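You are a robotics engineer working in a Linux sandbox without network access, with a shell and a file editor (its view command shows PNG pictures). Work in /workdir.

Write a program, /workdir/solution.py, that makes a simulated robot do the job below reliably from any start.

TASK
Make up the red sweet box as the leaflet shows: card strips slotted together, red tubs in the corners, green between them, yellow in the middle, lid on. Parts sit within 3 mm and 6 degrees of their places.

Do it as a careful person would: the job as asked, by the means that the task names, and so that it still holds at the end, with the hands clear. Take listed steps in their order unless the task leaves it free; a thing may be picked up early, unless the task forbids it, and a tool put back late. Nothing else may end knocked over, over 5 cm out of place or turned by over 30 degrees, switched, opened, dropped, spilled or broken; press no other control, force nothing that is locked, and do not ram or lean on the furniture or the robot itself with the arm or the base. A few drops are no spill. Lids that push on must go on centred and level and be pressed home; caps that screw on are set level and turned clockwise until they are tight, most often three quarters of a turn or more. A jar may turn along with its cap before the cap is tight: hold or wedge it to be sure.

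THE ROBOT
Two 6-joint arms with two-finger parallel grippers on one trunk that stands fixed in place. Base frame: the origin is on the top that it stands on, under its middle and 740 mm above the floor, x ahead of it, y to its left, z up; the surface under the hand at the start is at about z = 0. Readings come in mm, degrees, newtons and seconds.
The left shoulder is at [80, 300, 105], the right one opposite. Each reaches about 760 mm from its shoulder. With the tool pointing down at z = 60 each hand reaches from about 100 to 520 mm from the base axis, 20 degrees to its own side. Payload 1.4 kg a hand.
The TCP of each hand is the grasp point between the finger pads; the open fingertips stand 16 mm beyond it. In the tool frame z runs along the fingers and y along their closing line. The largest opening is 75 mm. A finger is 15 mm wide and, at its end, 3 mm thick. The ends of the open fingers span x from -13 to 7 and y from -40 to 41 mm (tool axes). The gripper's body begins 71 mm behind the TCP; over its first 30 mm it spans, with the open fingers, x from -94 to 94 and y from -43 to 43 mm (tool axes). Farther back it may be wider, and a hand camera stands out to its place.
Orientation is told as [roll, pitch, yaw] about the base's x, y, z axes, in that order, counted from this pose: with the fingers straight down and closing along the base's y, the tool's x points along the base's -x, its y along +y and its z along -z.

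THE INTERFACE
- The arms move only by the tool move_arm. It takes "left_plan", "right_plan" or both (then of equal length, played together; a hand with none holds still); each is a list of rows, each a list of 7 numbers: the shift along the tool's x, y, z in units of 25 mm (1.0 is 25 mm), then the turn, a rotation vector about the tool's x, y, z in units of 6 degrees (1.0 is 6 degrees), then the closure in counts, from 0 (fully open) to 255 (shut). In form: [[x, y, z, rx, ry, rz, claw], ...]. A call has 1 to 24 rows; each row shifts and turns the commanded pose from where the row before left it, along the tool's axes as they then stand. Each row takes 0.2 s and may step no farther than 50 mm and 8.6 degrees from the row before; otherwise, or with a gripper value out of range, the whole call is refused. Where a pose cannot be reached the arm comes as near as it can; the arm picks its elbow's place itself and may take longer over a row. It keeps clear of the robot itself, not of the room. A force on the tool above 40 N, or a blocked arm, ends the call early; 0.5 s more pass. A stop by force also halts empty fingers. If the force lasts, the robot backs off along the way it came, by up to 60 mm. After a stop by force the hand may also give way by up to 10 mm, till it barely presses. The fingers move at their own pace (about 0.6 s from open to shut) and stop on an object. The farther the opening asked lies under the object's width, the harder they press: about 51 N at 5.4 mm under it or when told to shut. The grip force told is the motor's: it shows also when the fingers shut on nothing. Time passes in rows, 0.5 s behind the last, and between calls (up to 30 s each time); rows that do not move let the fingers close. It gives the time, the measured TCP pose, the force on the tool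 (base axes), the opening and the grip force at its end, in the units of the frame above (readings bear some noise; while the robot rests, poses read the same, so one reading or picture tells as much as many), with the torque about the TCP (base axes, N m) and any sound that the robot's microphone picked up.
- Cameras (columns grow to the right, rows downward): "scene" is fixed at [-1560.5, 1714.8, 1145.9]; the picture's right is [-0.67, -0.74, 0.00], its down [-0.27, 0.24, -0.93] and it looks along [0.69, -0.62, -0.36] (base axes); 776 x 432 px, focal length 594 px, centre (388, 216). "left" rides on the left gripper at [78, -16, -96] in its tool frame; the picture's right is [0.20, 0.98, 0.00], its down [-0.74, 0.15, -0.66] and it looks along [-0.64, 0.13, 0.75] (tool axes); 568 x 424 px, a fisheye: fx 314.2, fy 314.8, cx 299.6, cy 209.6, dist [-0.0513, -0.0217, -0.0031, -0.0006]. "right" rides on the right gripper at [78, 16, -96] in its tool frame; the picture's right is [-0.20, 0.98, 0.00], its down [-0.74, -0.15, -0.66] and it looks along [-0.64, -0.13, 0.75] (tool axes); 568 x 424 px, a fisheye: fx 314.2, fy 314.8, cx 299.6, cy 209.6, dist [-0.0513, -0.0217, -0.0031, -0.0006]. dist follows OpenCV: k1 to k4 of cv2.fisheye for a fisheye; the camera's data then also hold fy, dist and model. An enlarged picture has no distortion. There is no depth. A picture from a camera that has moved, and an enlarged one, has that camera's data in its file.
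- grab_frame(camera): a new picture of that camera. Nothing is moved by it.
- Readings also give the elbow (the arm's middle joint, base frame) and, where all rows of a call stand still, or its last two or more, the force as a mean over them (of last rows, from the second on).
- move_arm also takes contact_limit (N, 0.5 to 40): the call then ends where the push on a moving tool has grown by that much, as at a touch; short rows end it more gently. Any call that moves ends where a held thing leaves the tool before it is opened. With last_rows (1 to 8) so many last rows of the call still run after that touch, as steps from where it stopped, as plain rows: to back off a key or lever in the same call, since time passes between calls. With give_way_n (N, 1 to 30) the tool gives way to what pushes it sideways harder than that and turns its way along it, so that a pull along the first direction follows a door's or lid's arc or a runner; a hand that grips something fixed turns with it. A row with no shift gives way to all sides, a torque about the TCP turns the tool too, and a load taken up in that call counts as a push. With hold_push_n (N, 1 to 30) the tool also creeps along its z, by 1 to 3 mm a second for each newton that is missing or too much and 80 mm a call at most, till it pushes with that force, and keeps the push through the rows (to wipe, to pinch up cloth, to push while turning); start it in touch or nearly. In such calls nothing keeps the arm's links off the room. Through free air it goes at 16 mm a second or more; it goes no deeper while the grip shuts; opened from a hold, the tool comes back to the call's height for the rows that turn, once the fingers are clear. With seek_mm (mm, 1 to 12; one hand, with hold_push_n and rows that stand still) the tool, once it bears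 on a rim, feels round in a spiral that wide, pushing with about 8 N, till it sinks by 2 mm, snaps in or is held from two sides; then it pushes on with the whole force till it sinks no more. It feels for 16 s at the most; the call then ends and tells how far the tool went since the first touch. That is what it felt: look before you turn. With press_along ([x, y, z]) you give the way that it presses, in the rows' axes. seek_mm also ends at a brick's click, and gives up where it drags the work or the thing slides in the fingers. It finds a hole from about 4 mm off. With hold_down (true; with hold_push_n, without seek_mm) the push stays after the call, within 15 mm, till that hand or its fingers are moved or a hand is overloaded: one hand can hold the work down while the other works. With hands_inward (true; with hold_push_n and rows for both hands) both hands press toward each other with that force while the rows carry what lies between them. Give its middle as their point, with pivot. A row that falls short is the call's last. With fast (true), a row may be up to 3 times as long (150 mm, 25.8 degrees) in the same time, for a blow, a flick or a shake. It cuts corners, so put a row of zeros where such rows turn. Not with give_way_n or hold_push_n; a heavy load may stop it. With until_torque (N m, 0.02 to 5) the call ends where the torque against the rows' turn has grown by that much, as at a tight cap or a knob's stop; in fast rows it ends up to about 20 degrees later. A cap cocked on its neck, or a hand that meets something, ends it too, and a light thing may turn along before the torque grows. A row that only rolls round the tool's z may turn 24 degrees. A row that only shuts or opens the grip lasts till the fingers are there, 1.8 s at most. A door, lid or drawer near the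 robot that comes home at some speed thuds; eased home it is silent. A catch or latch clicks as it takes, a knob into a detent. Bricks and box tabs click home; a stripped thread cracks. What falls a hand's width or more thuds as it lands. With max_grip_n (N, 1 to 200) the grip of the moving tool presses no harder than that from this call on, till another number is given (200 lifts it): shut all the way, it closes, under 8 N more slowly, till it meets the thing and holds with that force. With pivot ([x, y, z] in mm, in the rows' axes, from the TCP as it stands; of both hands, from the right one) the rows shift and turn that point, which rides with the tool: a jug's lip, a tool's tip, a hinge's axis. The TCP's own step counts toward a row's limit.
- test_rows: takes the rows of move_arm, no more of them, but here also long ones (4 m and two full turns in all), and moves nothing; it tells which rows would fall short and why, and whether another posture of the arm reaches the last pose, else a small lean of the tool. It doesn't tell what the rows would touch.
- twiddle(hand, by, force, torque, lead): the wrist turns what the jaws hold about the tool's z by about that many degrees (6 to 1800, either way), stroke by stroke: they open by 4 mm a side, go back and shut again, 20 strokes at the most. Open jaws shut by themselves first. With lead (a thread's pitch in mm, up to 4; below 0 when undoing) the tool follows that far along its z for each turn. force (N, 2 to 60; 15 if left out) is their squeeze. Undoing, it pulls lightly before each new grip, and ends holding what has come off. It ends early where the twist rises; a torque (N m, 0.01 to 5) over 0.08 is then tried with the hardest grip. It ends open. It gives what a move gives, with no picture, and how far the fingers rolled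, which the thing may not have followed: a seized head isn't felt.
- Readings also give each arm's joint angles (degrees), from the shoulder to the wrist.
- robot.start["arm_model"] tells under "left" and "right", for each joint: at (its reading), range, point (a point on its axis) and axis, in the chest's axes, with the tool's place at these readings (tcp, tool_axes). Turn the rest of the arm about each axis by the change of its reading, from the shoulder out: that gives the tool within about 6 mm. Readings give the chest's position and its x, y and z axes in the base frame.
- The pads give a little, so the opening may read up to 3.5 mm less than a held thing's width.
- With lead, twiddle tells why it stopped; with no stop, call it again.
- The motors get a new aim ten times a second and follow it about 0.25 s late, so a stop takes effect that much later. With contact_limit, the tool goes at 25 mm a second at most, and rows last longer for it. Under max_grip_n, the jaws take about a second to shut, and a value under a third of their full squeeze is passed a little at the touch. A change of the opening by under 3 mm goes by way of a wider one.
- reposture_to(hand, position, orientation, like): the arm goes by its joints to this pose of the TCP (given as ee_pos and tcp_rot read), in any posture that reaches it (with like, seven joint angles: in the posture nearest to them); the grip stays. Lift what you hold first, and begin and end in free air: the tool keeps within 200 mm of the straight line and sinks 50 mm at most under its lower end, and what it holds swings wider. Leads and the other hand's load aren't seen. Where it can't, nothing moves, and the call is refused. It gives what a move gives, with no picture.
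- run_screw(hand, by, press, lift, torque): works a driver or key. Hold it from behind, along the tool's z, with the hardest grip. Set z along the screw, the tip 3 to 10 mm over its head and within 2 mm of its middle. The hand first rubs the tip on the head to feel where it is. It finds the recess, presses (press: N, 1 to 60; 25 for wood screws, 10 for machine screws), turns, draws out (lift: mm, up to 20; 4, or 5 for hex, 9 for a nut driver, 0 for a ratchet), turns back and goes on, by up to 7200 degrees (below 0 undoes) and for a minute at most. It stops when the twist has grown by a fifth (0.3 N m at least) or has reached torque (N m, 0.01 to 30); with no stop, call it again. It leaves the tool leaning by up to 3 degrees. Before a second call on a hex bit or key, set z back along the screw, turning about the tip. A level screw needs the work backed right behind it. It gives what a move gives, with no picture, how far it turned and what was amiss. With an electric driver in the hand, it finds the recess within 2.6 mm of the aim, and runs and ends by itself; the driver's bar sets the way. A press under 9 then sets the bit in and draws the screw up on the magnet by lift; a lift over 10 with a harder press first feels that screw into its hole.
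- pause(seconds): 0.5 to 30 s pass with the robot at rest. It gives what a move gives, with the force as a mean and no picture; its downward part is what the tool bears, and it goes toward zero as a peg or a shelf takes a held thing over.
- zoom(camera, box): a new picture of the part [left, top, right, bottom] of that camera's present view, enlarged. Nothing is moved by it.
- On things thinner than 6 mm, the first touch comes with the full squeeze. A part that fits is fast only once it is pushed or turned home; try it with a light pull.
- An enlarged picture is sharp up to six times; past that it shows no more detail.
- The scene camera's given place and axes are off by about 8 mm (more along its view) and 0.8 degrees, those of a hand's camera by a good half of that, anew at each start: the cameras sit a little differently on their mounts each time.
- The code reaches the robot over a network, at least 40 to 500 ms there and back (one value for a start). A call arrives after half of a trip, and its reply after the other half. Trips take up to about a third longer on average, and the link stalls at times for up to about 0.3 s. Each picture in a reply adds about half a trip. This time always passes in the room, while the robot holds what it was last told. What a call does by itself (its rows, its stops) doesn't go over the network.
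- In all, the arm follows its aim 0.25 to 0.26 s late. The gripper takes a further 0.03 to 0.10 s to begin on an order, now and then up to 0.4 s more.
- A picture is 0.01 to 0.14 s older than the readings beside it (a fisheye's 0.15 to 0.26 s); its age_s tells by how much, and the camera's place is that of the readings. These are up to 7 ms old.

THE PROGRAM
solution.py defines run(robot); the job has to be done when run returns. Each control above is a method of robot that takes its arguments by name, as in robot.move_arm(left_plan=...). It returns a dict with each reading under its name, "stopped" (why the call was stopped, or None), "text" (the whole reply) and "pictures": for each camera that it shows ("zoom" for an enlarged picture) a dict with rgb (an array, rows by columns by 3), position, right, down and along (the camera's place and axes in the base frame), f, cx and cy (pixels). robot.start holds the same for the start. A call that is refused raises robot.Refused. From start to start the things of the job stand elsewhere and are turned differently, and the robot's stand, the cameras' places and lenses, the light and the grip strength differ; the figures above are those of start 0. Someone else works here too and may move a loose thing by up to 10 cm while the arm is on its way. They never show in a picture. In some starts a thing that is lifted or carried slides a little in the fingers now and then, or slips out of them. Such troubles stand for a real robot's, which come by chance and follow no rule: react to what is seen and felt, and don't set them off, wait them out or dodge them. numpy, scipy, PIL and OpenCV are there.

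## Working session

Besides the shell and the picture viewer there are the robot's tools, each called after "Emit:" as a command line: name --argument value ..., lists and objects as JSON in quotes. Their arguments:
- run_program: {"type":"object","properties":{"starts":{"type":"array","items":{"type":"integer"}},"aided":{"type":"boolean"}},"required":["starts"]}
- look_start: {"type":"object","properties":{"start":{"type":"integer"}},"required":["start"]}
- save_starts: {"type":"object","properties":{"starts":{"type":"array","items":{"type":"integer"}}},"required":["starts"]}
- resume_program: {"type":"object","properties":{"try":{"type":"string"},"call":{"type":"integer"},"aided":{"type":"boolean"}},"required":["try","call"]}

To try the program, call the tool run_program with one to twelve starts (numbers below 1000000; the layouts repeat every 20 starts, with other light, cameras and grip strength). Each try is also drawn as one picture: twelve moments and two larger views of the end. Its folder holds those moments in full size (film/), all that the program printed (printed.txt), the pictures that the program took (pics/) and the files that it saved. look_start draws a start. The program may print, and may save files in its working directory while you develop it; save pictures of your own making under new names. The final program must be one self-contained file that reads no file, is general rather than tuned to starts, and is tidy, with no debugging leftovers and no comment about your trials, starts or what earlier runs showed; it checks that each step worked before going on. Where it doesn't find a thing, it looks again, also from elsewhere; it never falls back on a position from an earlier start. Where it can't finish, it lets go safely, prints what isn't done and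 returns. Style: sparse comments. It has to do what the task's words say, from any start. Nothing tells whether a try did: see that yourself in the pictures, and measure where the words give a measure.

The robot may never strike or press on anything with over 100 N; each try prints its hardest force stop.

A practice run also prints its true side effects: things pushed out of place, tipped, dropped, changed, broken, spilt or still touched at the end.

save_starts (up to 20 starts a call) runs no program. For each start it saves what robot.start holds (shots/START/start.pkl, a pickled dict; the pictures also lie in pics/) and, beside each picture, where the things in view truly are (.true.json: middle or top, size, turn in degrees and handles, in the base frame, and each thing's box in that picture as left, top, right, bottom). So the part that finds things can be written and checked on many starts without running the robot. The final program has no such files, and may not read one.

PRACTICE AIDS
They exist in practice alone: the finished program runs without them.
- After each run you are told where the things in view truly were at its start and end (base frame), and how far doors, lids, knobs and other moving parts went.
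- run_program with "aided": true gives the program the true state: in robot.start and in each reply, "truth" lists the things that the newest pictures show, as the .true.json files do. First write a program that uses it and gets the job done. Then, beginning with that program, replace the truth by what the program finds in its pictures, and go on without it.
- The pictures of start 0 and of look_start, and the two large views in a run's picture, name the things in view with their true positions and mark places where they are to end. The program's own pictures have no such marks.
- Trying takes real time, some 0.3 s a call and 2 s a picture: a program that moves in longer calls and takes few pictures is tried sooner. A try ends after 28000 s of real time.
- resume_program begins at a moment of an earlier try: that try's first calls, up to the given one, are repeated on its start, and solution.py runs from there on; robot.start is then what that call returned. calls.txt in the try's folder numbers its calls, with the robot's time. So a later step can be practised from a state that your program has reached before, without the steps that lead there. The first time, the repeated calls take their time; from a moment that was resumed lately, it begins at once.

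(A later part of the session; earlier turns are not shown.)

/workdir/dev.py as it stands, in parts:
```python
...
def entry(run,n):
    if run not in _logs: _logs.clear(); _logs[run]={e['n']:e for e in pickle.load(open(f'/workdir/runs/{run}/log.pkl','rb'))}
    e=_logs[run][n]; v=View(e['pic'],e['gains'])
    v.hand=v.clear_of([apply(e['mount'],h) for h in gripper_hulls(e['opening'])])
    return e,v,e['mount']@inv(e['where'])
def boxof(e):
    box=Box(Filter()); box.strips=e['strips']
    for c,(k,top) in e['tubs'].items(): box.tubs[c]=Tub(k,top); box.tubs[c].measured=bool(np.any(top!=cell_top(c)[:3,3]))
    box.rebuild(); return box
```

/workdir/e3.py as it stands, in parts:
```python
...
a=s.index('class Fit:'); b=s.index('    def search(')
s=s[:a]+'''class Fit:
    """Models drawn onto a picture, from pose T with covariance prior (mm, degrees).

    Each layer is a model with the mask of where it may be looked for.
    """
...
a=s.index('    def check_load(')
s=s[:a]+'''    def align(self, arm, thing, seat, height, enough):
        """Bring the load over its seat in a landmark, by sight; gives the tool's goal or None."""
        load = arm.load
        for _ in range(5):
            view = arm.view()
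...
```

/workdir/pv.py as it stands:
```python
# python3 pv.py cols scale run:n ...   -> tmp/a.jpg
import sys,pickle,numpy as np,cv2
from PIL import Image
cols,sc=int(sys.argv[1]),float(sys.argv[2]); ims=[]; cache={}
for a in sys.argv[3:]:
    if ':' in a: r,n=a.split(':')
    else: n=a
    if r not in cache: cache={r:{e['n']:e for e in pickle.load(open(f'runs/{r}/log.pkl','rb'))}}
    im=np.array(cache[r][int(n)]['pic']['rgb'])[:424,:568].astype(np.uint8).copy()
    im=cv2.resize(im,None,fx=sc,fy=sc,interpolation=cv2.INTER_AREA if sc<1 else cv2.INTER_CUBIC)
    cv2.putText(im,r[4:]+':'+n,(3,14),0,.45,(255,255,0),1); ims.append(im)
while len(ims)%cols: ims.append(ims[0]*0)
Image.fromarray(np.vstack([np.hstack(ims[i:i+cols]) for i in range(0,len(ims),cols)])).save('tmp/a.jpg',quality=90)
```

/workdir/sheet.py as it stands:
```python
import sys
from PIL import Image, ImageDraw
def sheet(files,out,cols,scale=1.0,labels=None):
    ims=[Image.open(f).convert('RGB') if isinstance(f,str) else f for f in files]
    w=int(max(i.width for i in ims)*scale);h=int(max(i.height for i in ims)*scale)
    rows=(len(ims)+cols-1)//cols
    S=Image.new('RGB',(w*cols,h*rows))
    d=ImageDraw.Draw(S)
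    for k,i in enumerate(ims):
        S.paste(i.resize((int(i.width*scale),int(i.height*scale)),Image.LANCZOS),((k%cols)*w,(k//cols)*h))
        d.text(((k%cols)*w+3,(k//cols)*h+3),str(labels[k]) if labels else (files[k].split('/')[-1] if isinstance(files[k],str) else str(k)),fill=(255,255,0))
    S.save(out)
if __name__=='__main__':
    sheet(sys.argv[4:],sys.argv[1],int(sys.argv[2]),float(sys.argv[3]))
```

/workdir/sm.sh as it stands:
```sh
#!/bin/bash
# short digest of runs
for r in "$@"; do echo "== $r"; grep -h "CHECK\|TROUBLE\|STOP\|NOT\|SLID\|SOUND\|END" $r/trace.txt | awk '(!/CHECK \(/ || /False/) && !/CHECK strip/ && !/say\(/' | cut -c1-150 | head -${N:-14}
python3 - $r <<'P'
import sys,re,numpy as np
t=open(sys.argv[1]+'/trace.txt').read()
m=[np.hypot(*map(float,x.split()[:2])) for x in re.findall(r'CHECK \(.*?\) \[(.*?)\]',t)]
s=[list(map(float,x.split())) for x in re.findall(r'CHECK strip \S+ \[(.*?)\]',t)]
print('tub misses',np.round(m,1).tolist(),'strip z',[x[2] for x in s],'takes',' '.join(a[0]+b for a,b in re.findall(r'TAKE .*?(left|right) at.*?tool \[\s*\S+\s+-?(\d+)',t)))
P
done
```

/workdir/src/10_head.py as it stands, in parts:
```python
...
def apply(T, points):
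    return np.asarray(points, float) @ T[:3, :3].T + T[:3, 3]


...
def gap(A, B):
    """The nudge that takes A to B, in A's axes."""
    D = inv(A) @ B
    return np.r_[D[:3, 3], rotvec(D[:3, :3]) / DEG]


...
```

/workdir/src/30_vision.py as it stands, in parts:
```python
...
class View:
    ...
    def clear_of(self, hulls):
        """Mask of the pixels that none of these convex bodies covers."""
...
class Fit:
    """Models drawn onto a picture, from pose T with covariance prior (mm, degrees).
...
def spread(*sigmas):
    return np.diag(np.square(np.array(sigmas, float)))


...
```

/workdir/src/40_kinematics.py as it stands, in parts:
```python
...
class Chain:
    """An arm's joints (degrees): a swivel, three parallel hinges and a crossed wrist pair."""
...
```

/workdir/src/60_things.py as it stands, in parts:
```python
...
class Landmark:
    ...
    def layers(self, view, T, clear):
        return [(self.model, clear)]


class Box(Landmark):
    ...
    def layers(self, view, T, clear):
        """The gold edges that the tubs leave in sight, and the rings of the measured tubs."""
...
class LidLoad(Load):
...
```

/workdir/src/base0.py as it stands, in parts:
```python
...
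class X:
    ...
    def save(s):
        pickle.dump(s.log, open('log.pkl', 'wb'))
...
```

```bash
cd /workdir; N=10 ./sm.sh runs/016_start{7,8,9,10}; sed -n '/TAKE lid/,$p' runs/016_start8/trace.txt | cut -c1-150 | head -36
```

```text
== runs/016_start7
[ 36 p11 ] sight r rack NOT FOUND
[ 39 p12 ] sight r rack NOT FOUND
[ 42 p13 ] sight r rack NOT FOUND
[ 64 p20 ] load strip 0.86/162 [ 4.3  0.   0.9  0.  -0.2 -0. ] SLID
[ 68 p22 ] load strip 0.90/172 [-4.2 -0.  -2.2 -0.   2.3 -0.1] SLID
[ 88 p28 ] load strip 0.86/161 [ 6.4  0.   1.2  0.  -1.3  0. ] SLID
[100 p31 ] load strip 0.86/161 [ 5.   0.  -0.6 -0.  -0.2  0. ] SLID
[108 p33 ] load strip 0.87/168 [-3.2 -0.  -2.1 -0.   2.2 -0. ] SLID
[116 p35 ] load strip 0.90/172 [-7.8 -0.  -0.   0.  -0.1 -0. ] SLID
[163 p45 ] load strip 0.86/167 [ 3.   0.   2.5  0.  -1.9 -0. ] SLID
tub misses [0.2, 0.8, 0.5, 0.7, 0.5] strip z [0.1, -0.1, -0.1, 0.4] takes r10 r0 r0 r10 l0 l0 l10 l10 l10 l10
== runs/016_start8
[206 p50 ] load yellow tub 0.98/53 [ 0.5 -0.1  2.8  0.9  0.2 -0. ] SLID
[516 p103] load red tub 0.95/53 [-1.   0.1 -5.8  0.  -2.2  0. ] SLID
[561 p111] CHECK (1, -1) [-1.6  1.6 -0.1  0.1  0.   0. ] False
[613 p120] load red tub 1.00/56 [-0.2 -0.  -3.3 -0.  -0.9  0. ] SLID
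[684 p134] load lid 1.00/120 [-2.2 -0.9 -0.8 -0.7 -1.  -6.4] SLID
[688 p135] sight r box NOT FOUND
[694 p137] load lid 1.00/117 [ 4.2  0.8 -0.   0.8 -4.3 -0.5] SLID
[694 p137] sight r box NOT FOUND
[701 p139] load lid 0.99/115 [ 0.1  0.8 -4.3  0.7 -0.1  0. ] SLID
[701 p139] sight r box NOT FOUND
tub misses [1.2, 1.6, 0.3, 0.6, 0.1, 0.8, 0.4, 2.3, 0.2, 0.3, 0.9, 1.6, 0.7, 0.6, 0.4, 0.8, 0.0, 0.2, 0.3] strip z [0.1, -0.1, -0.4, 0.3] takes r0 r0 r0 r0 l20 l30 l30 l20 l10 r10 r20 r30 r10 l20 r19 r20 r20 r20 r20
== runs/016_start9
[488 p100] TROUBLE the red tub is not where it was
[501 p102] TROUBLE the red tub is not where it was
[514 p104] TROUBLE the red tub is not where it was
[527 p106] TROUBLE the red tub is not where it was
[540 p108] TROUBLE the red tub is not where it was
[540 p108] END <run_path>.Trouble: the red tub is not where it was
tub misses [0.3, 0.5, 0.4, 0.3, 1.3, 0.1] strip z [0.4, -0.0, -0.2, 0.5] takes r0 r0 r0 r0 l20 l30 l20 l10 l10 l20 r10 r10 r10 r10 r10
== runs/016_start10
[405 p87 ] load red tub 1.00/53 [ 1.1 -0.   2.7  0.  -0.2 -0. ] SLID
[497 p105] load red tub 0.87/47 [ 0.9  0.   3.4  0.   0.2 -0. ] SLID
[564 p117] CHECK lid [ 0.7  0.2  0.2 -0.1 -0.  -0.1]
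tub misses [0.1, 1.0, 0.3, 0.8, 0.7, 0.1, 1.5, 0.7, 0.8, 0.1, 1.0, 0.4, 0.5, 0.4, 0.1, 1.7, 0.9, 0.6] strip z [0.3, -0.0, 0.3, -0.1] takes r0 r0 r0 r0 l20 r20 l20 l10 l10 r10 r10 r20 r20 r9
[650 p127] TAKE lid right at [ 469.9 -570.2    4.8] tool [-28.3  19.9  -0.3]
[653 p127] grip 50 -> 49.8 0.1 moved [-0.2  0.2 -0.   0.   0.  -0. ]
[654 p128] lid 1.00/119 [ 472.7 -570.7    2.4] change [ 2.8  1.  -2.4  0.2  0.1  0.8]
[657 p128] settle 13.7 -> 1.5 in 3
[659 p129] lid 0.99/121 [ 472.4 -571.2    3.4] change [-0.1 -0.7  1.1 -0.1 -0.3 -0.1]
[664 p129] settle 2.3 -> 0.5 in 5
[665 p130] lid 1.00/122 [ 470.9 -572.1    2.8] change [-0.9 -1.4 -0.7  0.1  0.1 -0.1]
[671 p130] settle 1.6 -> 1.8 in 6
[672 p131] lid 1.00/122 [ 471.8 -571.1    2.8] change [ 0.3  1.2  0.  -0.1  0.   0.1]
[673 p131] grip 0 -> 27.0 35.3 moved [-0.6 -0.9 -1.7  0.  -0.1  0.1]
[677 p132] load lid 1.00/125 [-0.3  0.1 -1.5  0.   0.6 -2.3] 
[677 p132] sight r box 0.98/123 surprise 22 [380.6 -77.9   2.5] change [-1.6  4.   0.3  0.3  0.1  0.3]
[681 p133] sight r box 0.85/143 surprise 2 [380.5 -76.5   3. ] change [-0.1  1.8 -0.1  0.2 -0.   0.4]
[684 p134] load lid 1.00/120 [-2.2 -0.9 -0.8 -0.7 -1.  -6.4] SLID
[684 p134] sight r box 0.82/180 surprise 11 [380.7 -75.6   2.9] change [ 0.7  2.6 -0.1  0.4 -0.1 -0.1]
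[688 p135] sight r box NOT FOUND
[691 p136] sight r box 0.86/171 surprise 9 [380.9 -80.2   2.1] change [ 0.3 -5.4  0.3 -0.3  0.  -0.8]
[694 p137] load lid 1.00/117 [ 4.2  0.8 -0.   0.8 -4.3 -0.5] SLID
[694 p137] sight r box NOT FOUND
[698 p138] sight r box 0.70/154 surprise 0 [381.5 -80.2   2.2] change [0.5 0.  0.2 0.  0.  0.1]
[701 p139] load lid 0.99/115 [ 0.1  0.8 -4.3  0.7 -0.1  0. ] SLID
[701 p139] sight r box NOT FOUND
[705 p140] sight r box 0.67/143 surprise 0 [381.9 -80.6   2.1] change [ 0.6 -0.5  0.1 -0.  -0.  -0.1]
[708 p141] load lid 1.00/116 [-0.  0. -0. -0.  0. -0.] 
[708 p141] sight r box 0.67/148 surprise 7 [381.9 -80.5   2.2] change [-1.  -0.6  0.2 -0.1  0.3  0.1]
[713 p141] settle 4.5 -> 0.7 in 5
[714 p141] push z 134.9 miss [ 0.   1.  -1.1] [ 0.2  0.2 -0. ] F [ 4.7  3.2 -0.1] lag [ 0.1 -0.9  0.6 -0.6  0.5  0.3]
[715 p141] push z 127.9 miss [ 0.7  0.3 -1.7] [-0.1  0.2  0.1] F [ 4.9  4.2 -0.1] lag [-0.2 -0.8  0.4 -0.3 -0.4 -0.4]
[716 p142] load lid 1.00/116 [-0.  0. -0. -0. -0. -0.] 
[716 p142] sight r box NOT FOUND
[720 p143] sight r box 0.70/149 surprise 1 [381.7 -79.5   2.2] change [ 0.   1.2  0.3  0.1 -0.1  0.1]
[720 p143] TROUBLE the lid does not go into its place
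[728 p143] settle 22.7 -> 25.6 in 6
[729 p143] push z 93.7 miss [ 4.5 -2.4  8.8] [ 0.2 -1.8 -0.1] F [-9.4  5.9 -7.1] lag [ 0.  -0.8  2.7  0.2  0.3  0. ]
[730 p143] RELEASE lid tool [-18.4  17.2  -0.2] load in box [  77.9 -498.4   24.4   -0.5   -2. ]
[731 p143] grip 50 -> 50.2 0.1 moved [-14.5  -3.1 -10.1   1.   -3.7  -0.2]
```

```bash
cd /workdir; grep -B9 -m1 TROUBLE runs/016_start9/trace.txt | cut -c1-150; echo; grep -B12 -m1 TROUBLE runs/016_start7/trace.txt | cut -c1-150; python3 pv.py 3 0.8 016_start7:128 129 130 016_start9:99 100 016_start8:130
```

```text
[477 p98 ] sight l box 0.84/162 surprise 5 [ 272.6 -119.3    0. ] change [ 0.2  0.4  0.1  0.  -0.   0.1]
[478 p98 ] settle 1.4 -> 0.6 in 1
[478 p98 ] RELEASE red tub tool [-32.6  20.5  -1.4] load in box [-63.4 -63.1  62.4  -0.1   0.1]
[479 p98 ] grip 64 -> 64.0 0.0 moved [-0.3  0.3 -0.   0.   0.  -0. ]
[481 p99 ] sight l box 0.92/242 surprise 3 [ 272.6 -119.3   -0. ] change [-0.2  0.2 -0.6 -0.   0.1 -0. ]
[481 p99 ] CHECK (-1, -1) [ 0.   0.1 -0.6 -0.1 -0.2  0. ] True
[481 p99 ] TAKE red tub right at [278.4  63.6  61.6] tool [57. 10.  0.]
[487 p99 ] grip 68 -> 68.2 0.0 moved [-0.9  0.3 -0.1  0.2  0.2 -0.1]
[488 p100] tubs r[326,80,61] g[330,-38,59] g[397,-96,59] known 4
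[488 p100] TROUBLE the red tub is not where it was

[499 p125] settle 1.4 -> 0.8 in 1
[499 p125] RELEASE green tub tool [-53.4   9.7  -0.8] load in box [ 0.4 62.9 63.1 -0.1 -0.1]
[500 p125] grip 64 -> 63.6 0.1 moved [ 0.   0.2  0.5 -0.   0.2 -0.1]
[502 p126] sight l box 0.89/311 surprise 1 [287.1  46.6   3.7] change [ 0.8  0.7  0.1  0.  -0.   0.1]
[502 p126] CHECK (0, 1) [ 0.1 -0.5  0.2 -0.   0.1 -0. ] True
[502 p126] TAKE red tub left at [413.3 250.1  61.8] tool [-0. 10.  0.]
[505 p126] grip 68 -> 67.9 0.0 moved [-0.1 -0.1  0.  -0.  -0.1 -0.3]
[506 p127] tubs r[414,253,62] known 4
[507 p127] settle 10.9 -> 1.3 in 1
[509 p128] tubs r[413,252,62] known 4
[510 p128] grip 0 -> 52.6 26.3 moved [ 0.1 -0.1  0.2  0.   0.1 -0. ]
[512 p128] STOP stopped in row 13 (left hand): the held thing left the tool; the commanded pose is now the measured one []
[512 p128] TROUBLE the red tub has slipped from the fingers
```

View /workdir/tmp/a.jpg

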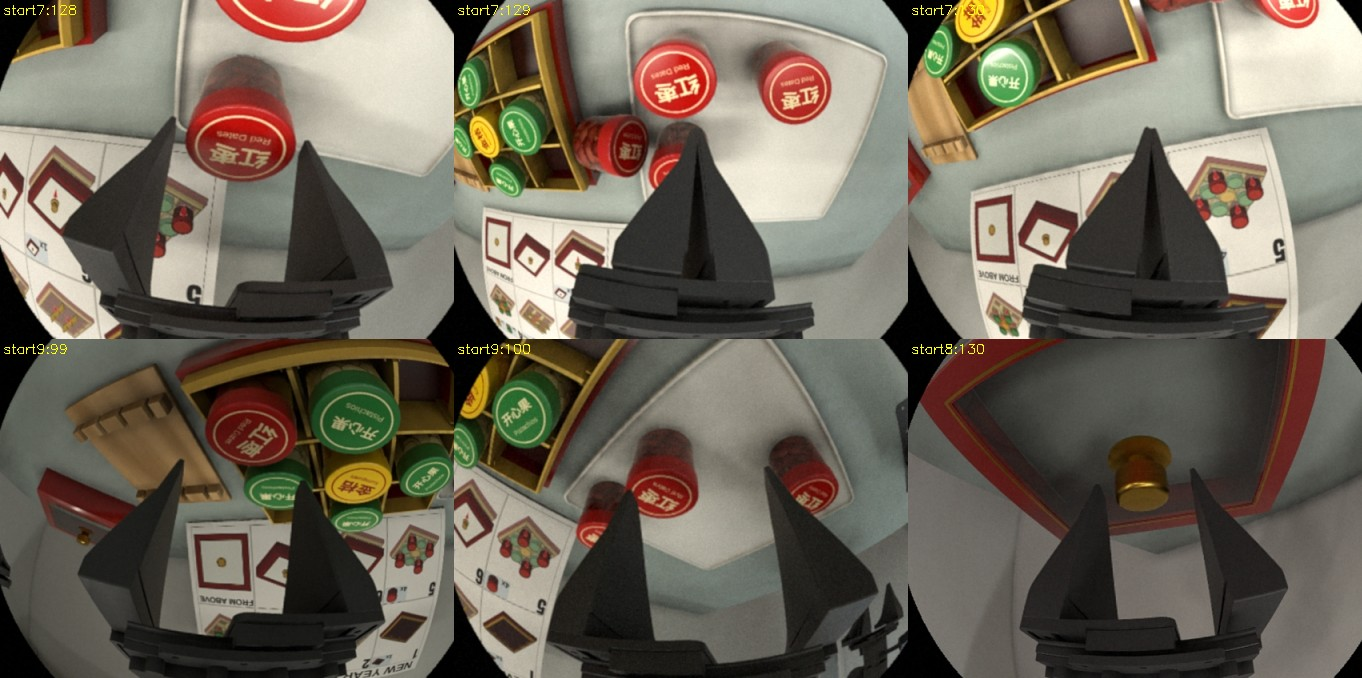

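```bash
cd /workdir; grep "sight . box" runs/016_start9/trace.txt | cut -c1-125 | awk 'NR<=12 || NR%6==0' | head -20; tail -2 runs/016_start9/trace.txt; echo; grep "sight . box" runs/016_start8/trace.txt | cut -c1-125 | head -5;  grep "sight . rack\|TAKE strip" runs/016_start7/trace.txt | cut -c1-125 | head -9; sed -n '/^\[ 6[0-9]/p' runs/016_start7/trace.txt | cut -c1-130
```

```text
[  9 p3  ] sight l box 0.85/371 surprise 3 [304.1 -99.9   4.3] change [ 319.9 -126.7   15.5   -5.1   -2.6    4.3]
[ 12 p4  ] sight l box 0.92/455 surprise 3 [ 305.8 -100.3    6.2] change [ 2.4 -3.7  0.7 -0.7 -0.3  0.3]
[ 15 p5  ] sight l box 0.87/413 surprise 2 [306.  -99.9   6.5] change [ 0.8 -0.5 -0.2 -0.1 -0.1  0.6]
[ 18 p6  ] sight l box 0.87/437 surprise 3 [ 305.  -100.3    5.1] change [-1.7 -1.8  0.2 -0.6  0.5  0. ]
[ 24 p7  ] sight r box 0.83/395 surprise 1 [331.4 -98.3   4.1] change [ 14.3 -10.3  -2.5  -1.8   2.   -1. ]
[ 27 p8  ] sight r box 0.87/410 surprise 0 [333.  -98.6   3.8] change [ 0.4  0.3 -0.2 -0.1  0.2 -0.1]
[ 30 p9  ] sight r box 0.91/480 surprise 2 [334.4 -97.2   3.3] change [ 0.1 -0.7  0.5  0.2  0.3  0. ]
[ 33 p10 ] sight r box 0.88/422 surprise 4 [331.8 -94.5   4.1] change [ 1.7  0.7  0.1  0.3  0.2 -0.4]
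[ 53 p17 ] sight r box 0.85/385 surprise 1 [332.1 -97.3   4.1] change [-0.1  0.6 -0.3 -0.  -0.1  0.1]
[ 61 p19 ] sight r box 0.85/383 surprise 9 [333.1 -97.8   3.9] change [-0.6  0.2  0.2  0.   0.1  0.1]
[ 73 p20 ] sight r box 0.91/514 surprise 4 [331.7 -96.5   4.2] change [ 0.8  1.4  0.3  0.2 -0.3  0.1]
[ 89 p25 ] sight r box 0.88/404 surprise 2 [331.3 -96.    4.1] change [-0.8  0.4  0.1 -0.1 -0.1  0.1]
[149 p38 ] sight r box 0.85/567 surprise 1 [333.8 -99.8   3.1] change [ 0.7 -1.4  0.  -0.1  0.  -0.3]
[224 p54 ] sight l box 0.91/393 surprise 2 [ 293.8 -105.1    3.6] change [ 0.2 -0.3  0.7 -0.1 -0.1  0.1]
[275 p63 ] sight l box 0.87/201 surprise 22 [ 290.1 -107.6    2.5] change [ 1.6  0.6  1.  -0.1 -0.   0.1]
[328 p72 ] sight l box 0.97/256 surprise 15 [ 280.9 -113.6    0.9] change [-0.6  0.4 -1.   0.1  0.1  0. ]
[379 p81 ] sight l box 0.86/401 surprise 17 [ 273.2 -119.3    0. ] change [ 1.8  0.7  0.5 -0.  -0.   0.3]
[427 p89 ] sight l box 0.86/249 surprise 5 [ 273.1 -118.8    0. ] change [ 0.4  0.2 -0.1  0.  -0.   0.1]
[477 p98 ] sight l box 0.84/162 surprise 5 [ 272.6 -119.3    0. ] change [ 0.2  0.4  0.1  0.  -0.   0.1]
[540 p108] left offsets [ 3.8  1.   0.3  4.9 -0.3 -0.6] footing [-1.3  0.4 -0.9] tip [-0.4 -1.1  0.6  0.2  0.1  0.1]
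[540 p108] right offsets [-0.7  0.2 -0.  -2.4 -0.6  0.2] footing [-0.8 -0.2 -0.7] tip [-1.3 -0.1 -1.1 -0.3  0.2  0. ]

[  9 p3  ] sight l box 0.86/307 surprise 2 [378.9 -80.3   2.6] change [ 384.  -100.9    7.8   -3.9   -0.4    2.7]
[ 12 p4  ] sight l box 0.95/511 surprise 3 [384.5 -75.5   3.3] change [ 3.7  0.2  0.7 -0.4  0.   0.4]
[ 15 p5  ] sight l box 0.92/459 surprise 2 [385.4 -71.9   4.1] change [ 1.   2.  -0.9 -0.  -0.   0.5]
[ 18 p6  ] sight l box 0.94/401 surprise 3 [386.6 -72.8   3.6] change [-0.9 -1.  -1.3 -0.1  0.1 -0.1]
[ 23 p7  ] sight r box 0.92/470 surprise 2 [383.1 -76.5   3.2] change [ 7.8 -1.1  2.   1.1 -1.9  1.6]
[ 36 p11 ] sight r rack NOT FOUND
[ 39 p12 ] sight r rack NOT FOUND
[ 42 p13 ] sight r rack NOT FOUND
[ 46 p14 ] sight r rack 0.98/186 surprise 1 [ 336.3 -146.3   -8.9] change [ 335.8 -143.8    0.9    0.1   -0.1   -8.6]
[ 50 p15 ] sight r rack 0.99/169 surprise 1 [ 338.2 -148.3   -9.3] change [ 3.  -1.9 -0.2 -0.3 -0.2 -0.4]
[ 50 p15 ] TAKE strip right at [ 345.5 -103.9   42. ] tool [-9.3 10.   0. ]
[ 54 p16 ] sight r rack 1.00/213 surprise 2 [ 338.4 -147.6   -8.9] change [-1.   1.4 -0.1 -0.  -0.1  0.3]
[ 57 p17 ] sight r rack 0.99/177 surprise 4 [ 338.6 -148.1   -9.1] change [ 0.5 -0.8 -0.3 -0.1  0.  -0.1]
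[139 p38 ] TAKE strip right at [ 336.9 -128.3   42. ] tool [-8.2 -0.   0. ]
[ 64 p20 ] load strip 0.86/162 [ 4.3  0.   0.9  0.  -0.2 -0. ] SLID
[ 64 p20 ] sight r box 0.93/441 surprise 0 [293.   42.6   2.7] change [ 0.2 -0.1  0.1  0.   0.  -0.1]
[ 66 p20 ] settle 3.2 -> 0.8 in 2
[ 68 p22 ] load strip 0.90/172 [-4.2 -0.  -2.2 -0.   2.3 -0.1] SLID
[ 68 p22 ] sight r box 0.93/466 surprise 7 [290.7  44.3   3.1] change [-0.1  0.5  0.2 -0.   0.   0.1]
```

```bash
cd /workdir; python3 pv.py 3 0.8 016_start8:132 134 135 137 016_start7:11 12
```

```text
(no output)
```

View /workdir/tmp/a.jpg

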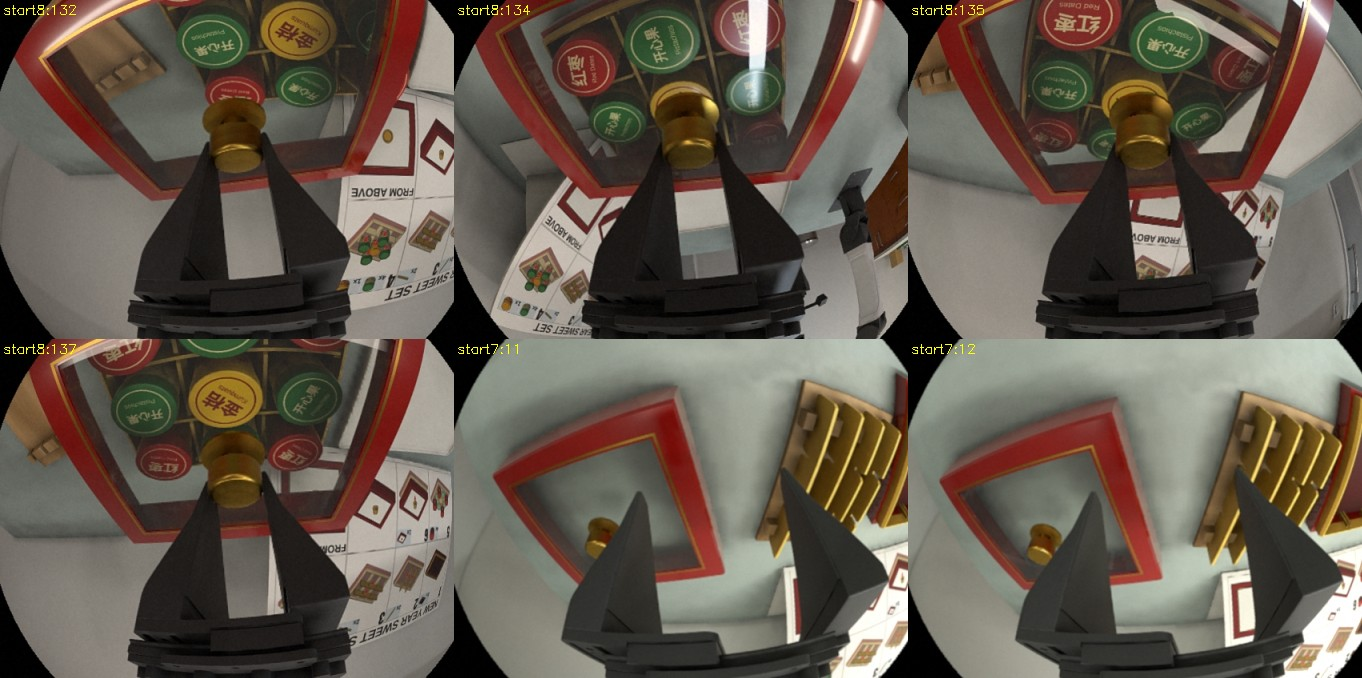

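```bash
cd /workdir; cat > t31.py <<'E'
from dev import *
for n in range(131,144):
    e,v,w=entry('016_start8',n); box=boxof(e); T=w@e['places']['box']
    if not e['load']: print(n,e['q'],e['where'][:3,3]); continue
    clear=v.hand&v.clear_of([apply(e['mount']@e['load'][1],h) for h in LidLoad.hulls])
    L=box.layers(v,T,clear); f=Fit(v,L,T,spread(5,5,3,1,1,2),10); g=Fit(v,L[1:],T,spread(5,5,3,1,1,2),10)
    print(n,e['q'].round(),gap(e['places']['box'],e['where']@e['load'][1]).round(),round(f.share,2),f.count,round(g.share,2),g.count,gap(f.T,g.T).round(1))
print(Chain(pickle.load(open('shots/8/start.pkl','rb')),'right').range.T)
E
python3 t31.py; sed -n '673,682p' runs/016_start8/calls.txt
```

```text
131 [-33.26  43.63  55.68  58.15  89.95  -8.1 ] [ 472.14 -570.94   75.26]
132 [ 34.  19.  76.  67. 109.  28.] [ 12. -47.  81.  -8.  -3.  -4.] 0.96 124 0.99 106 [-0.   0.2  0.   0.2  0.   0.1]
133 [33.  8. 90. 59. 97. -1.] [-20. -50.  74.  -6.  -1.  25.] 0.85 143 0.86 114 [-0.1 -0.   0.  -0.   0.   0. ]
134 [ 31.  23.  70.  79.  77. -63.] [-10. -40.  72.  -4.   7.  86.] 0.83 168 0.9 142 [ 0.4  0.1 -0.3 -0.1 -0.2 -0.1]
135 [35. 11. 88. 60. 89. -3.] [-37. -17.  65.  -1.   1.  25.] 0.64 143 0.69 107 [-0.1  0.   0.   0.   0.   0. ]
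136 [25. 14. 84. 60. 90. -3.] [  8. -66.  68.  -1.   0.  14.] 0.87 173 0.9 94 [ 0.1  0.5 -0.1  0.4 -0.   0.2]
137 [35. 19. 77. 63. 97. 20.] [-2.  3. 70.  0.  0.  0.] 0.62 123 0.63 107 [-0.2  0.3  0.4  0.2  0.1 -0. ]
138 [34. 15. 82. 65. 90. -3.] [-31. -18.  71.  -1.  -0.  23.] 0.7 154 0.67 110 [-0.3 -0.1 -0.  -0.1  0.2  0. ]
139 [ 34.  28.  63.  81.  75. -69.] [ 1.  2. 74. -0. -0. 90.] 0.62 138 0.63 107 [ 0.6  0.2 -0.5 -0.  -0.5 -0.2]
140 [34. 15. 81. 66. 90. -4.] [-34. -19.  70.   0.   0.  24.] 0.68 144 0.69 105 [-0.3 -0.1 -0.1 -0.2  0.2  0.1]
141 [34. 24. 67. 72. 96. 19.] [-1. -1. 74. -0. -0. -0.] 0.67 148 0.6 102 [ 0.6  1.1  1.   1.1  0.3 -0.6]
142 [34. 24. 74. 66. 96. 19.] [ 0.  0. 47.  0.  0. -0.] 0.6 108 0.6 82 [-0.9  1.5  2.2  1.1  0.6 -0.3]
143 [34. 14. 81. 66. 90. -3.] [-34. -20.  71.   0.  -0.  23.] 0.7 150 0.68 106 [-0.2 -0.  -0.1 -0.1  0.2  0.1]
[[-148.  -88.    2.  -88.    2. -118.]
 [ 173.  118.  175.   88.  178.  118.]]
673 953.7 s move_arm
674 956.7 s move_arm
675 961.8 s move_arm
676 963.0 s pause
677 963.1 s grab_frame
678 964.7 s move_arm
679 967.2 s move_arm
680 968.3 s pause
681 968.4 s grab_frame
682 972.4 s move_arm
```

```bash
cd /workdir; ls runs/016_start8/film; python3 - <<'E'
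from PIL import Image
import glob
fs=sorted(glob.glob('/workdir/runs/016_start8/film/*.png'))
ims=[Image.open(f) for f in fs]; print([i.size for i in ims][:2])
s=[ims[k] for k in (0,6,7,8)]; w,h=s[0].size
c=(int(w*.25),int(h*.05),int(w*.8),int(h*.8)); s=[i.crop(c) for i in s]; w,h=s[0].size
o=Image.new('RGB',(2*w,2*h))
for k,i in enumerate(s): o.paste(i,(k%2*w,k//2*h))
o=o.resize((1100,int(1100*h/w)),Image.LANCZOS); o.save('/workdir/tmp/a.jpg',quality=90)
E
```

```text
00_0s.png
01_47s.png
02_100s.png
03_166s.png
04_261s.png
05_401s.png
06_556s.png
07_730s.png
08_905s.png
09_1117s.png
10_1375s.png
11_1682s.png
[(640, 400), (640, 400)]
```

View /workdir/tmp/a.jpg

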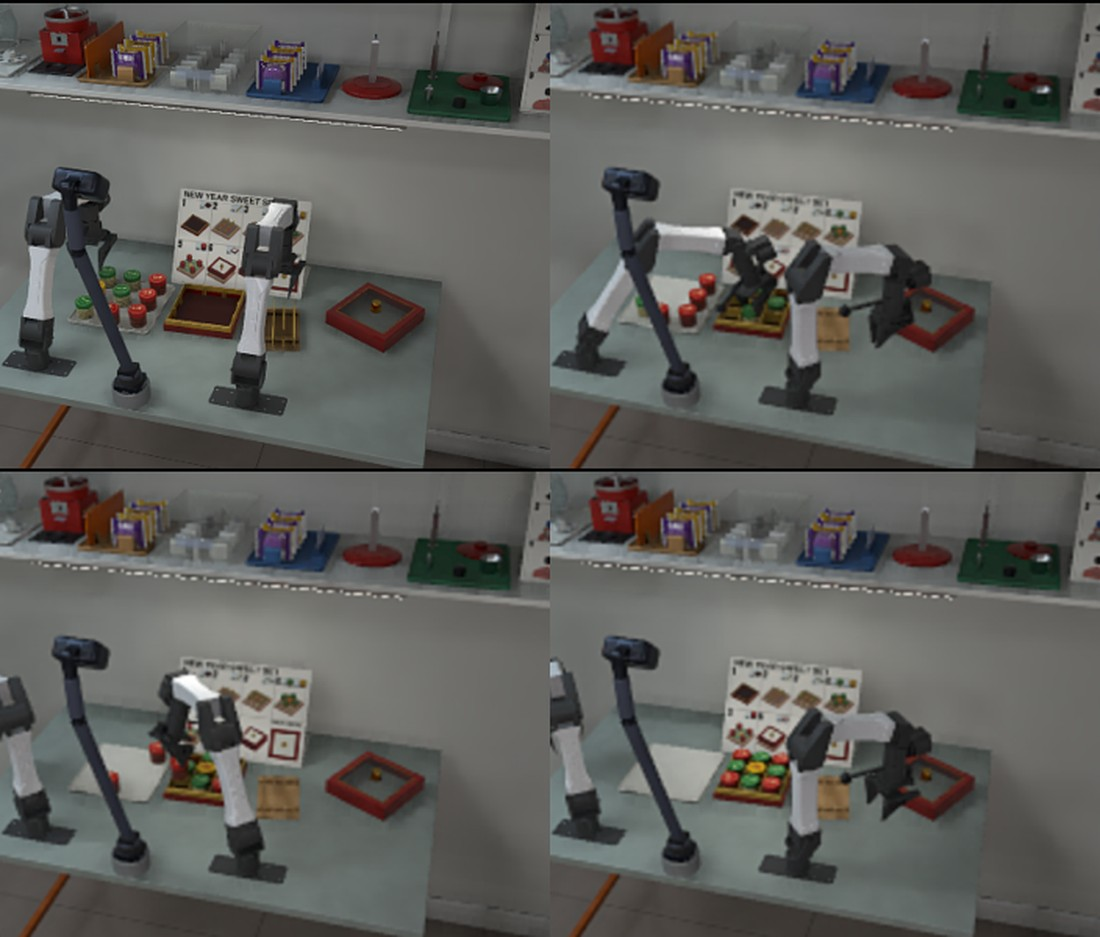

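```bash
cd /workdir; ls; wc -l src/*; cat build.sh; cat src/10_head* src/20_models*
```

```text
build.sh
dev.py
e1.py
e2.py
e3.py
e4.py
e5.py
e6.py
edit.py
fitgeo.py
geo.py
kin.py
pics
pv.py
runs
sheet.py
shots
sm.sh
solution.py
src
start0
t1.py
t10.py
t11.py
t12.py
t12b.py
t13.py
t14.py
t15.py
t15b.py
t16.py
t16b.py
t17.py
t18.py
t19.py
t2.py
t20.py
t21.py
t22.py
t23.py
t24.py
t25.py
t26.py
t27.py
t28.py
t29.py
t3.py
t30.py
t31.py
t4.py
t5.py
t6.py
t7.py
t8.py
t9.py
tmp
  109 src/10_head.py
  137 src/20_models.py
  277 src/30_vision.py
   53 src/40_kinematics.py
  205 src/50_arm.py
  147 src/60_things.py
  279 src/70_job.py
  273 src/80_steps.py
  129 src/95_debug.py
   48 src/base0.py
 1657 total
#!/bin/bash
# ./build.sh [final]
cd /workdir
python3 - "$1" <<'PY'
import glob,sys
parts=[open(f).read().strip('\n') for f in sorted(glob.glob('src/[1-8]0_*.py'))]
s='\n\n\n'.join(parts)+'\n'
if sys.argv[1]!='final': s+=open('src/95_debug.py').read()
open('solution.py','w').write(s)
compile(s,'solution.py','exec')
print(len(s.splitlines()),'lines')
PY
"""Make up the sweet box: strips, tubs and lid, guided by the hand cameras."""
from collections import Counter, namedtuple

import cv2
import numpy as np
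from scipy.linalg import block_diag
from scipy.ndimage import map_coordinates
from scipy.spatial import ConvexHull
from scipy.spatial.transform import Rotation

# Part sizes in mm.
FLOOR, RIM, SHOULDER, PITCH = 6.0, 40.0, 22.0, 63.0
STRIP_H, RACK_TOP, RACK_SEATS = 34.0, 42.0, (45.0, 15.0, -15.0, -45.0)
TUB_H, TUB_R, TUB_RING = 54.0, 27.0, 21.13
LID_H, LID_LINE, KNOB_TOP, KNOB_R = 44.0, 83.6, 72.0, 13.7
# Finger cross-sections in the tool frame: z, near x, far x, inner y, outer y.
FINGER = ((16, 7.5, -4.8, 0, 2.8), (-11, 7.6, -27.6, 0.72, 7.6), (-54, 8, -66, 3.5, 25.4))
DOWN = np.diag([-1.0, 1.0, -1.0])
DEG = np.pi / 180


class Trouble(Exception):
    """A step cannot be done."""


class Slipped(Trouble):
    """The load has left the fingers."""


# ---------------------------------------------------------------- geometry

def rot(vector):
    return cv2.Rodrigues(np.asarray(vector, float))[0]


def rotvec(R):
    return Rotation.from_matrix(R).as_rotvec()


def pose(R=None, p=(0, 0, 0)):
    T = np.eye(4)
    T[:3, 3] = p
    if R is not None:
        T[:3, :3] = R
    return T


def shift(x=0.0, y=0.0, z=0.0):
    return pose(p=(x, y, z))


def flat(x, y, yaw=0.0, z=0.0):
    return pose(rot([0, 0, yaw * DEG]), (x, y, z))


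def inv(T):
    return pose(T[:3, :3].T, -T[:3, :3].T @ T[:3, 3])


def apply(T, points):
    return np.asarray(points, float) @ T[:3, :3].T + T[:3, 3]


def nudge(x):
    """Pose from a shift in mm and a turn in degrees."""
    return pose(rot(np.asarray(x[3:6]) * DEG), x[:3])


def gap(A, B):
    """The nudge that takes A to B, in A's axes."""
    D = inv(A) @ B
    return np.r_[D[:3, 3], rotvec(D[:3, :3]) / DEG]


def heading(T):
    return np.arctan2(T[1, 0], T[0, 0]) / DEG


def wrap(angle, period=360):
    return (angle + period / 2) % period - period / 2


def tool(p, yaw=0.0, lean=0.0, roll=0.0):
    """Tool pose: the camera faces along yaw, and lean tips the fingers that way."""
    return pose(Rotation.from_euler("xyz", [roll, -lean, yaw], degrees=True).as_matrix() @ DOWN, p)


def tool_angles(T):
    roll, pitch, yaw = Rotation.from_matrix(T[:3, :3] @ DOWN).as_euler("xyz", degrees=True)
    return np.array([yaw, -pitch, roll])


def unit(v):
    return v / (np.linalg.norm(v, axis=-1, keepdims=True) + 1e-12)


def circle(radius, n, z=0.0):
    a = np.arange(n) * 2 * np.pi / n
    return np.c_[radius * np.cos(a), radius * np.sin(a), np.full(n, z)]


def block(xs, ys, zs):
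    return np.array([(x, y, z) for x in xs for y in ys for z in zs], float)


def blur(image, sigma):
    return cv2.GaussianBlur(image, (0, 0), sigma)


# ---------------------------------------------------------------- part models

class Solid:
    """Convex pieces, each with its tone on top and on the sides, seen by their edges."""
    ridge = False

    def __init__(self, pieces, channel="gold", spacing=4.0, backdrop=0.0):
        self.channel, self.backdrop = channel, backdrop
        self.tones = np.array([tone for _, tone in pieces], float)
        faces, points, tangents = [], [], []
        for corners, _ in pieces:
            planes = np.unique(ConvexHull(corners).equations.round(6) + 0.0, axis=0)
            faces.append(planes)
            on = np.abs(corners @ planes[:, :3].T + planes[:, 3]) < 1e-3
            for a, b in np.argwhere(np.tril(on @ on.T.astype(int) >= 2, -1)):
                edge = corners[b] - corners[a]
                n = int(np.linalg.norm(edge) / spacing)
                points += [corners[a] + edge * (k + 0.5) / n for k in range(n)]
                tangents += [unit(edge)] * n
        most = max(map(len, faces))
        self.planes = np.array([np.vstack([f, np.tile([0, 0, 0, -1], (most - len(f), 1))])
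                                for f in faces], np.float32)
        self.points, self.tangents = np.array(points), np.array(tangents)

    def cast(self, eye, through):
        """How far (1 is the given point) each ray gets, and the tone that it meets."""
        normals = self.planes[..., :3]
        rays = (through - eye).astype(np.float32)
        rate = (normals.reshape(-1, 3) @ rays.T).reshape(*normals.shape[:2], -1) + np.float32(1e-7)
        t = -(normals @ eye + self.planes[..., 3]).astype(np.float32)[..., None] / rate
        entries = np.where(rate < 0, t, -1e9)
        entry = entries.max(1)
        entry[(entry > np.where(rate > 0, t, 1e9).min(1)) | (entry < 0)] = np.inf
        piece, ray = entry.argmin(0), np.arange(len(rays))
        up = np.clip(normals[piece, entries[piece, :, ray].argmax(1), 2], 0, 1)
        tone = self.tones[piece, 0] * up + self.tones[piece, 1] * (1 - up)
        return entry[piece, ray], np.where(np.isfinite(entry[piece, ray]), tone, self.backdrop)

    def marks(self, eye):
        """Edge points in sight: place, direction, the way to the lighter side, contrast."""
        sight = self.points - eye
        across = np.cross(unit(sight), self.tangents)
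        keep = np.linalg.norm(across, axis=1) > 0.2
        keep &= self.cast(eye, self.points)[0] > 1 - 1.0 / np.linalg.norm(sight, axis=1)
        P, D, N = self.points[keep], self.tangents[keep], unit(across[keep])
        step = self.cast(eye, P + 0.4 * N)[1] - self.cast(eye, P - 0.4 * N)[1]
        keep = np.abs(step) > 0.3
        return P[keep], D[keep], (N * np.sign(step)[:, None])[keep], np.abs(step[keep])


class Line:
    """A thin printed line on a flat top."""
    ridge = True

    def __init__(self, points, tangents, channel):
        self.points, self.tangents, self.channel = points, tangents, channel

    def marks(self, eye):
        return self.points, self.tangents, np.cross(self.tangents, [0, 0, 1]), np.ones(len(self.points))


GOLD, DULL = (1.0, 0.6), (0.0, 0.0)


def strip_pieces(slots_up, place=np.eye(4)):
    """A strip along x, with the middle of its top edge at the origin."""
    outlines = [[(-29.45, 0), (-29.45, 30), (-26.95, 34), (26.95, 34), (29.45, 30), (29.45, 0)]]
    for s in (-1, 1):
        outlines.append([(s * x, z) for x, z in ((29.45, 0), (33.55, 0), (33.55, 17), (29.45, 17))])
        outlines.append([(s * x, z) for x, z in ((33.55, 0), (89.9, 0), (91.9, 4), (91.9, 30),
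                                                 (89.9, 34), (36.05, 34), (33.55, 30))])
    return [(apply(place, [(x, y, z - STRIP_H if slots_up else -z) for x, z in outline
                           for y in (-1.5, 1.5)]), GOLD) for outline in outlines]


def box_pieces():
    pieces = [(block((-93, 93), (-93, 93), (0, FLOOR)), DULL)]
    wall = ((92.8, 0), (104, 0), (104, 21.3), (92.8, 21.3))
    neck = ((92.8, 21.3), (98.2, 21.3), (98.2, 34.5), (95.2, RIM), (92.8, RIM))
    rib = ((1.85, FLOOR), (5.9, FLOOR), (5.9, 35), (4.9, 35), (1.85, 28.7))
    for side in range(4):
        turn = flat(0, 0, 90 * side)
        for outline, tone in ((wall, DULL), (neck, GOLD)):
            pieces.append((apply(turn, [(r, s * r, z) for r, z in outline for s in (-1, 1)]), tone))
        for y in (-PITCH / 2, PITCH / 2):
            for s in (-1, 1):
                corners = [(x, y + s * w, z) for w, z in rib for x in (87.8, 92.8)]
                pieces.append((apply(turn, corners), (0.8, 0.6)))
    return pieces


def rack_pieces(strips):
    """The rack with the strips that it holds, given as {seat: slots up}."""
    wood = (0.45, 0.25)
    pieces = [(block((-99.6, 99.6), (-61.8, 61.8), (0, 8)), wood)]
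    for x in (-66, 66):
        for y0, y1 in ((-58.5, -47), (-43, -17), (-13, 13), (17, 43), (47, 58.5)):
            pieces.append((block((x - 8, x + 8), (y0, y1), (8, 20)), wood))
    for seat, slots_up in strips.items():
        pieces += strip_pieces(slots_up, shift(y=seat, z=RACK_TOP))
    return pieces


def finger_hulls(opening, sections=FINGER):
    def corners(side, z, near, far, inner, outer):
        return [(x, side * (opening / 2 + y), z)
                for x, y in ((near, inner), (near, outer), (far, inner), (far, inner + 1))]
    return [np.array(corners(side, *low) + corners(side, *high), float)
            for side in (-1, 1) for low, high in zip(sections, sections[1:])]


def gripper_hulls(opening):
    return finger_hulls(opening, FINGER + ((-75, 9, -90, 2, 27),)) + [block((-94, -25), (-75, 75), (-140, -58))]


def tub_hull(top):
    return apply(top, np.vstack([circle(TUB_R, 16), circle(TUB_R, 16, -15), circle(TUB_R - 2, 16, -TUB_H)]))


def ring_model(colour, top=(0, 0, 0), n=64):
    return Line(circle(TUB_RING, n) + top, np.cross([0, 0, 1], circle(1, n)), colour + " ring")


def lid_hulls():
    """The opaque parts of the lid; short pieces follow the fisheye's bend."""
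    walls = [apply(flat(0, 0, 90 * side), hull) for side in range(4) for y in range(-105, 105, 30)
             for hull in (block((80, 104), (y, y + 30), (LID_H - 3, LID_H)), block((98, 104), (y, y + 30), (0, LID_H)))]
    return walls + [np.vstack([circle(18, 12, LID_H), circle(14, 12, KNOB_TOP)])]


def lid_model():
    along = np.linspace(-0.96, 0.96, 44) * LID_LINE
    turns = [flat(0, 0, 90 * side) for side in range(4)]
    points = np.vstack([apply(T, block([LID_LINE], along, [LID_H])) for T in turns])
    return Line(points, np.repeat([T[:3, 1] for T in turns], len(along), 0), "lid line")
```

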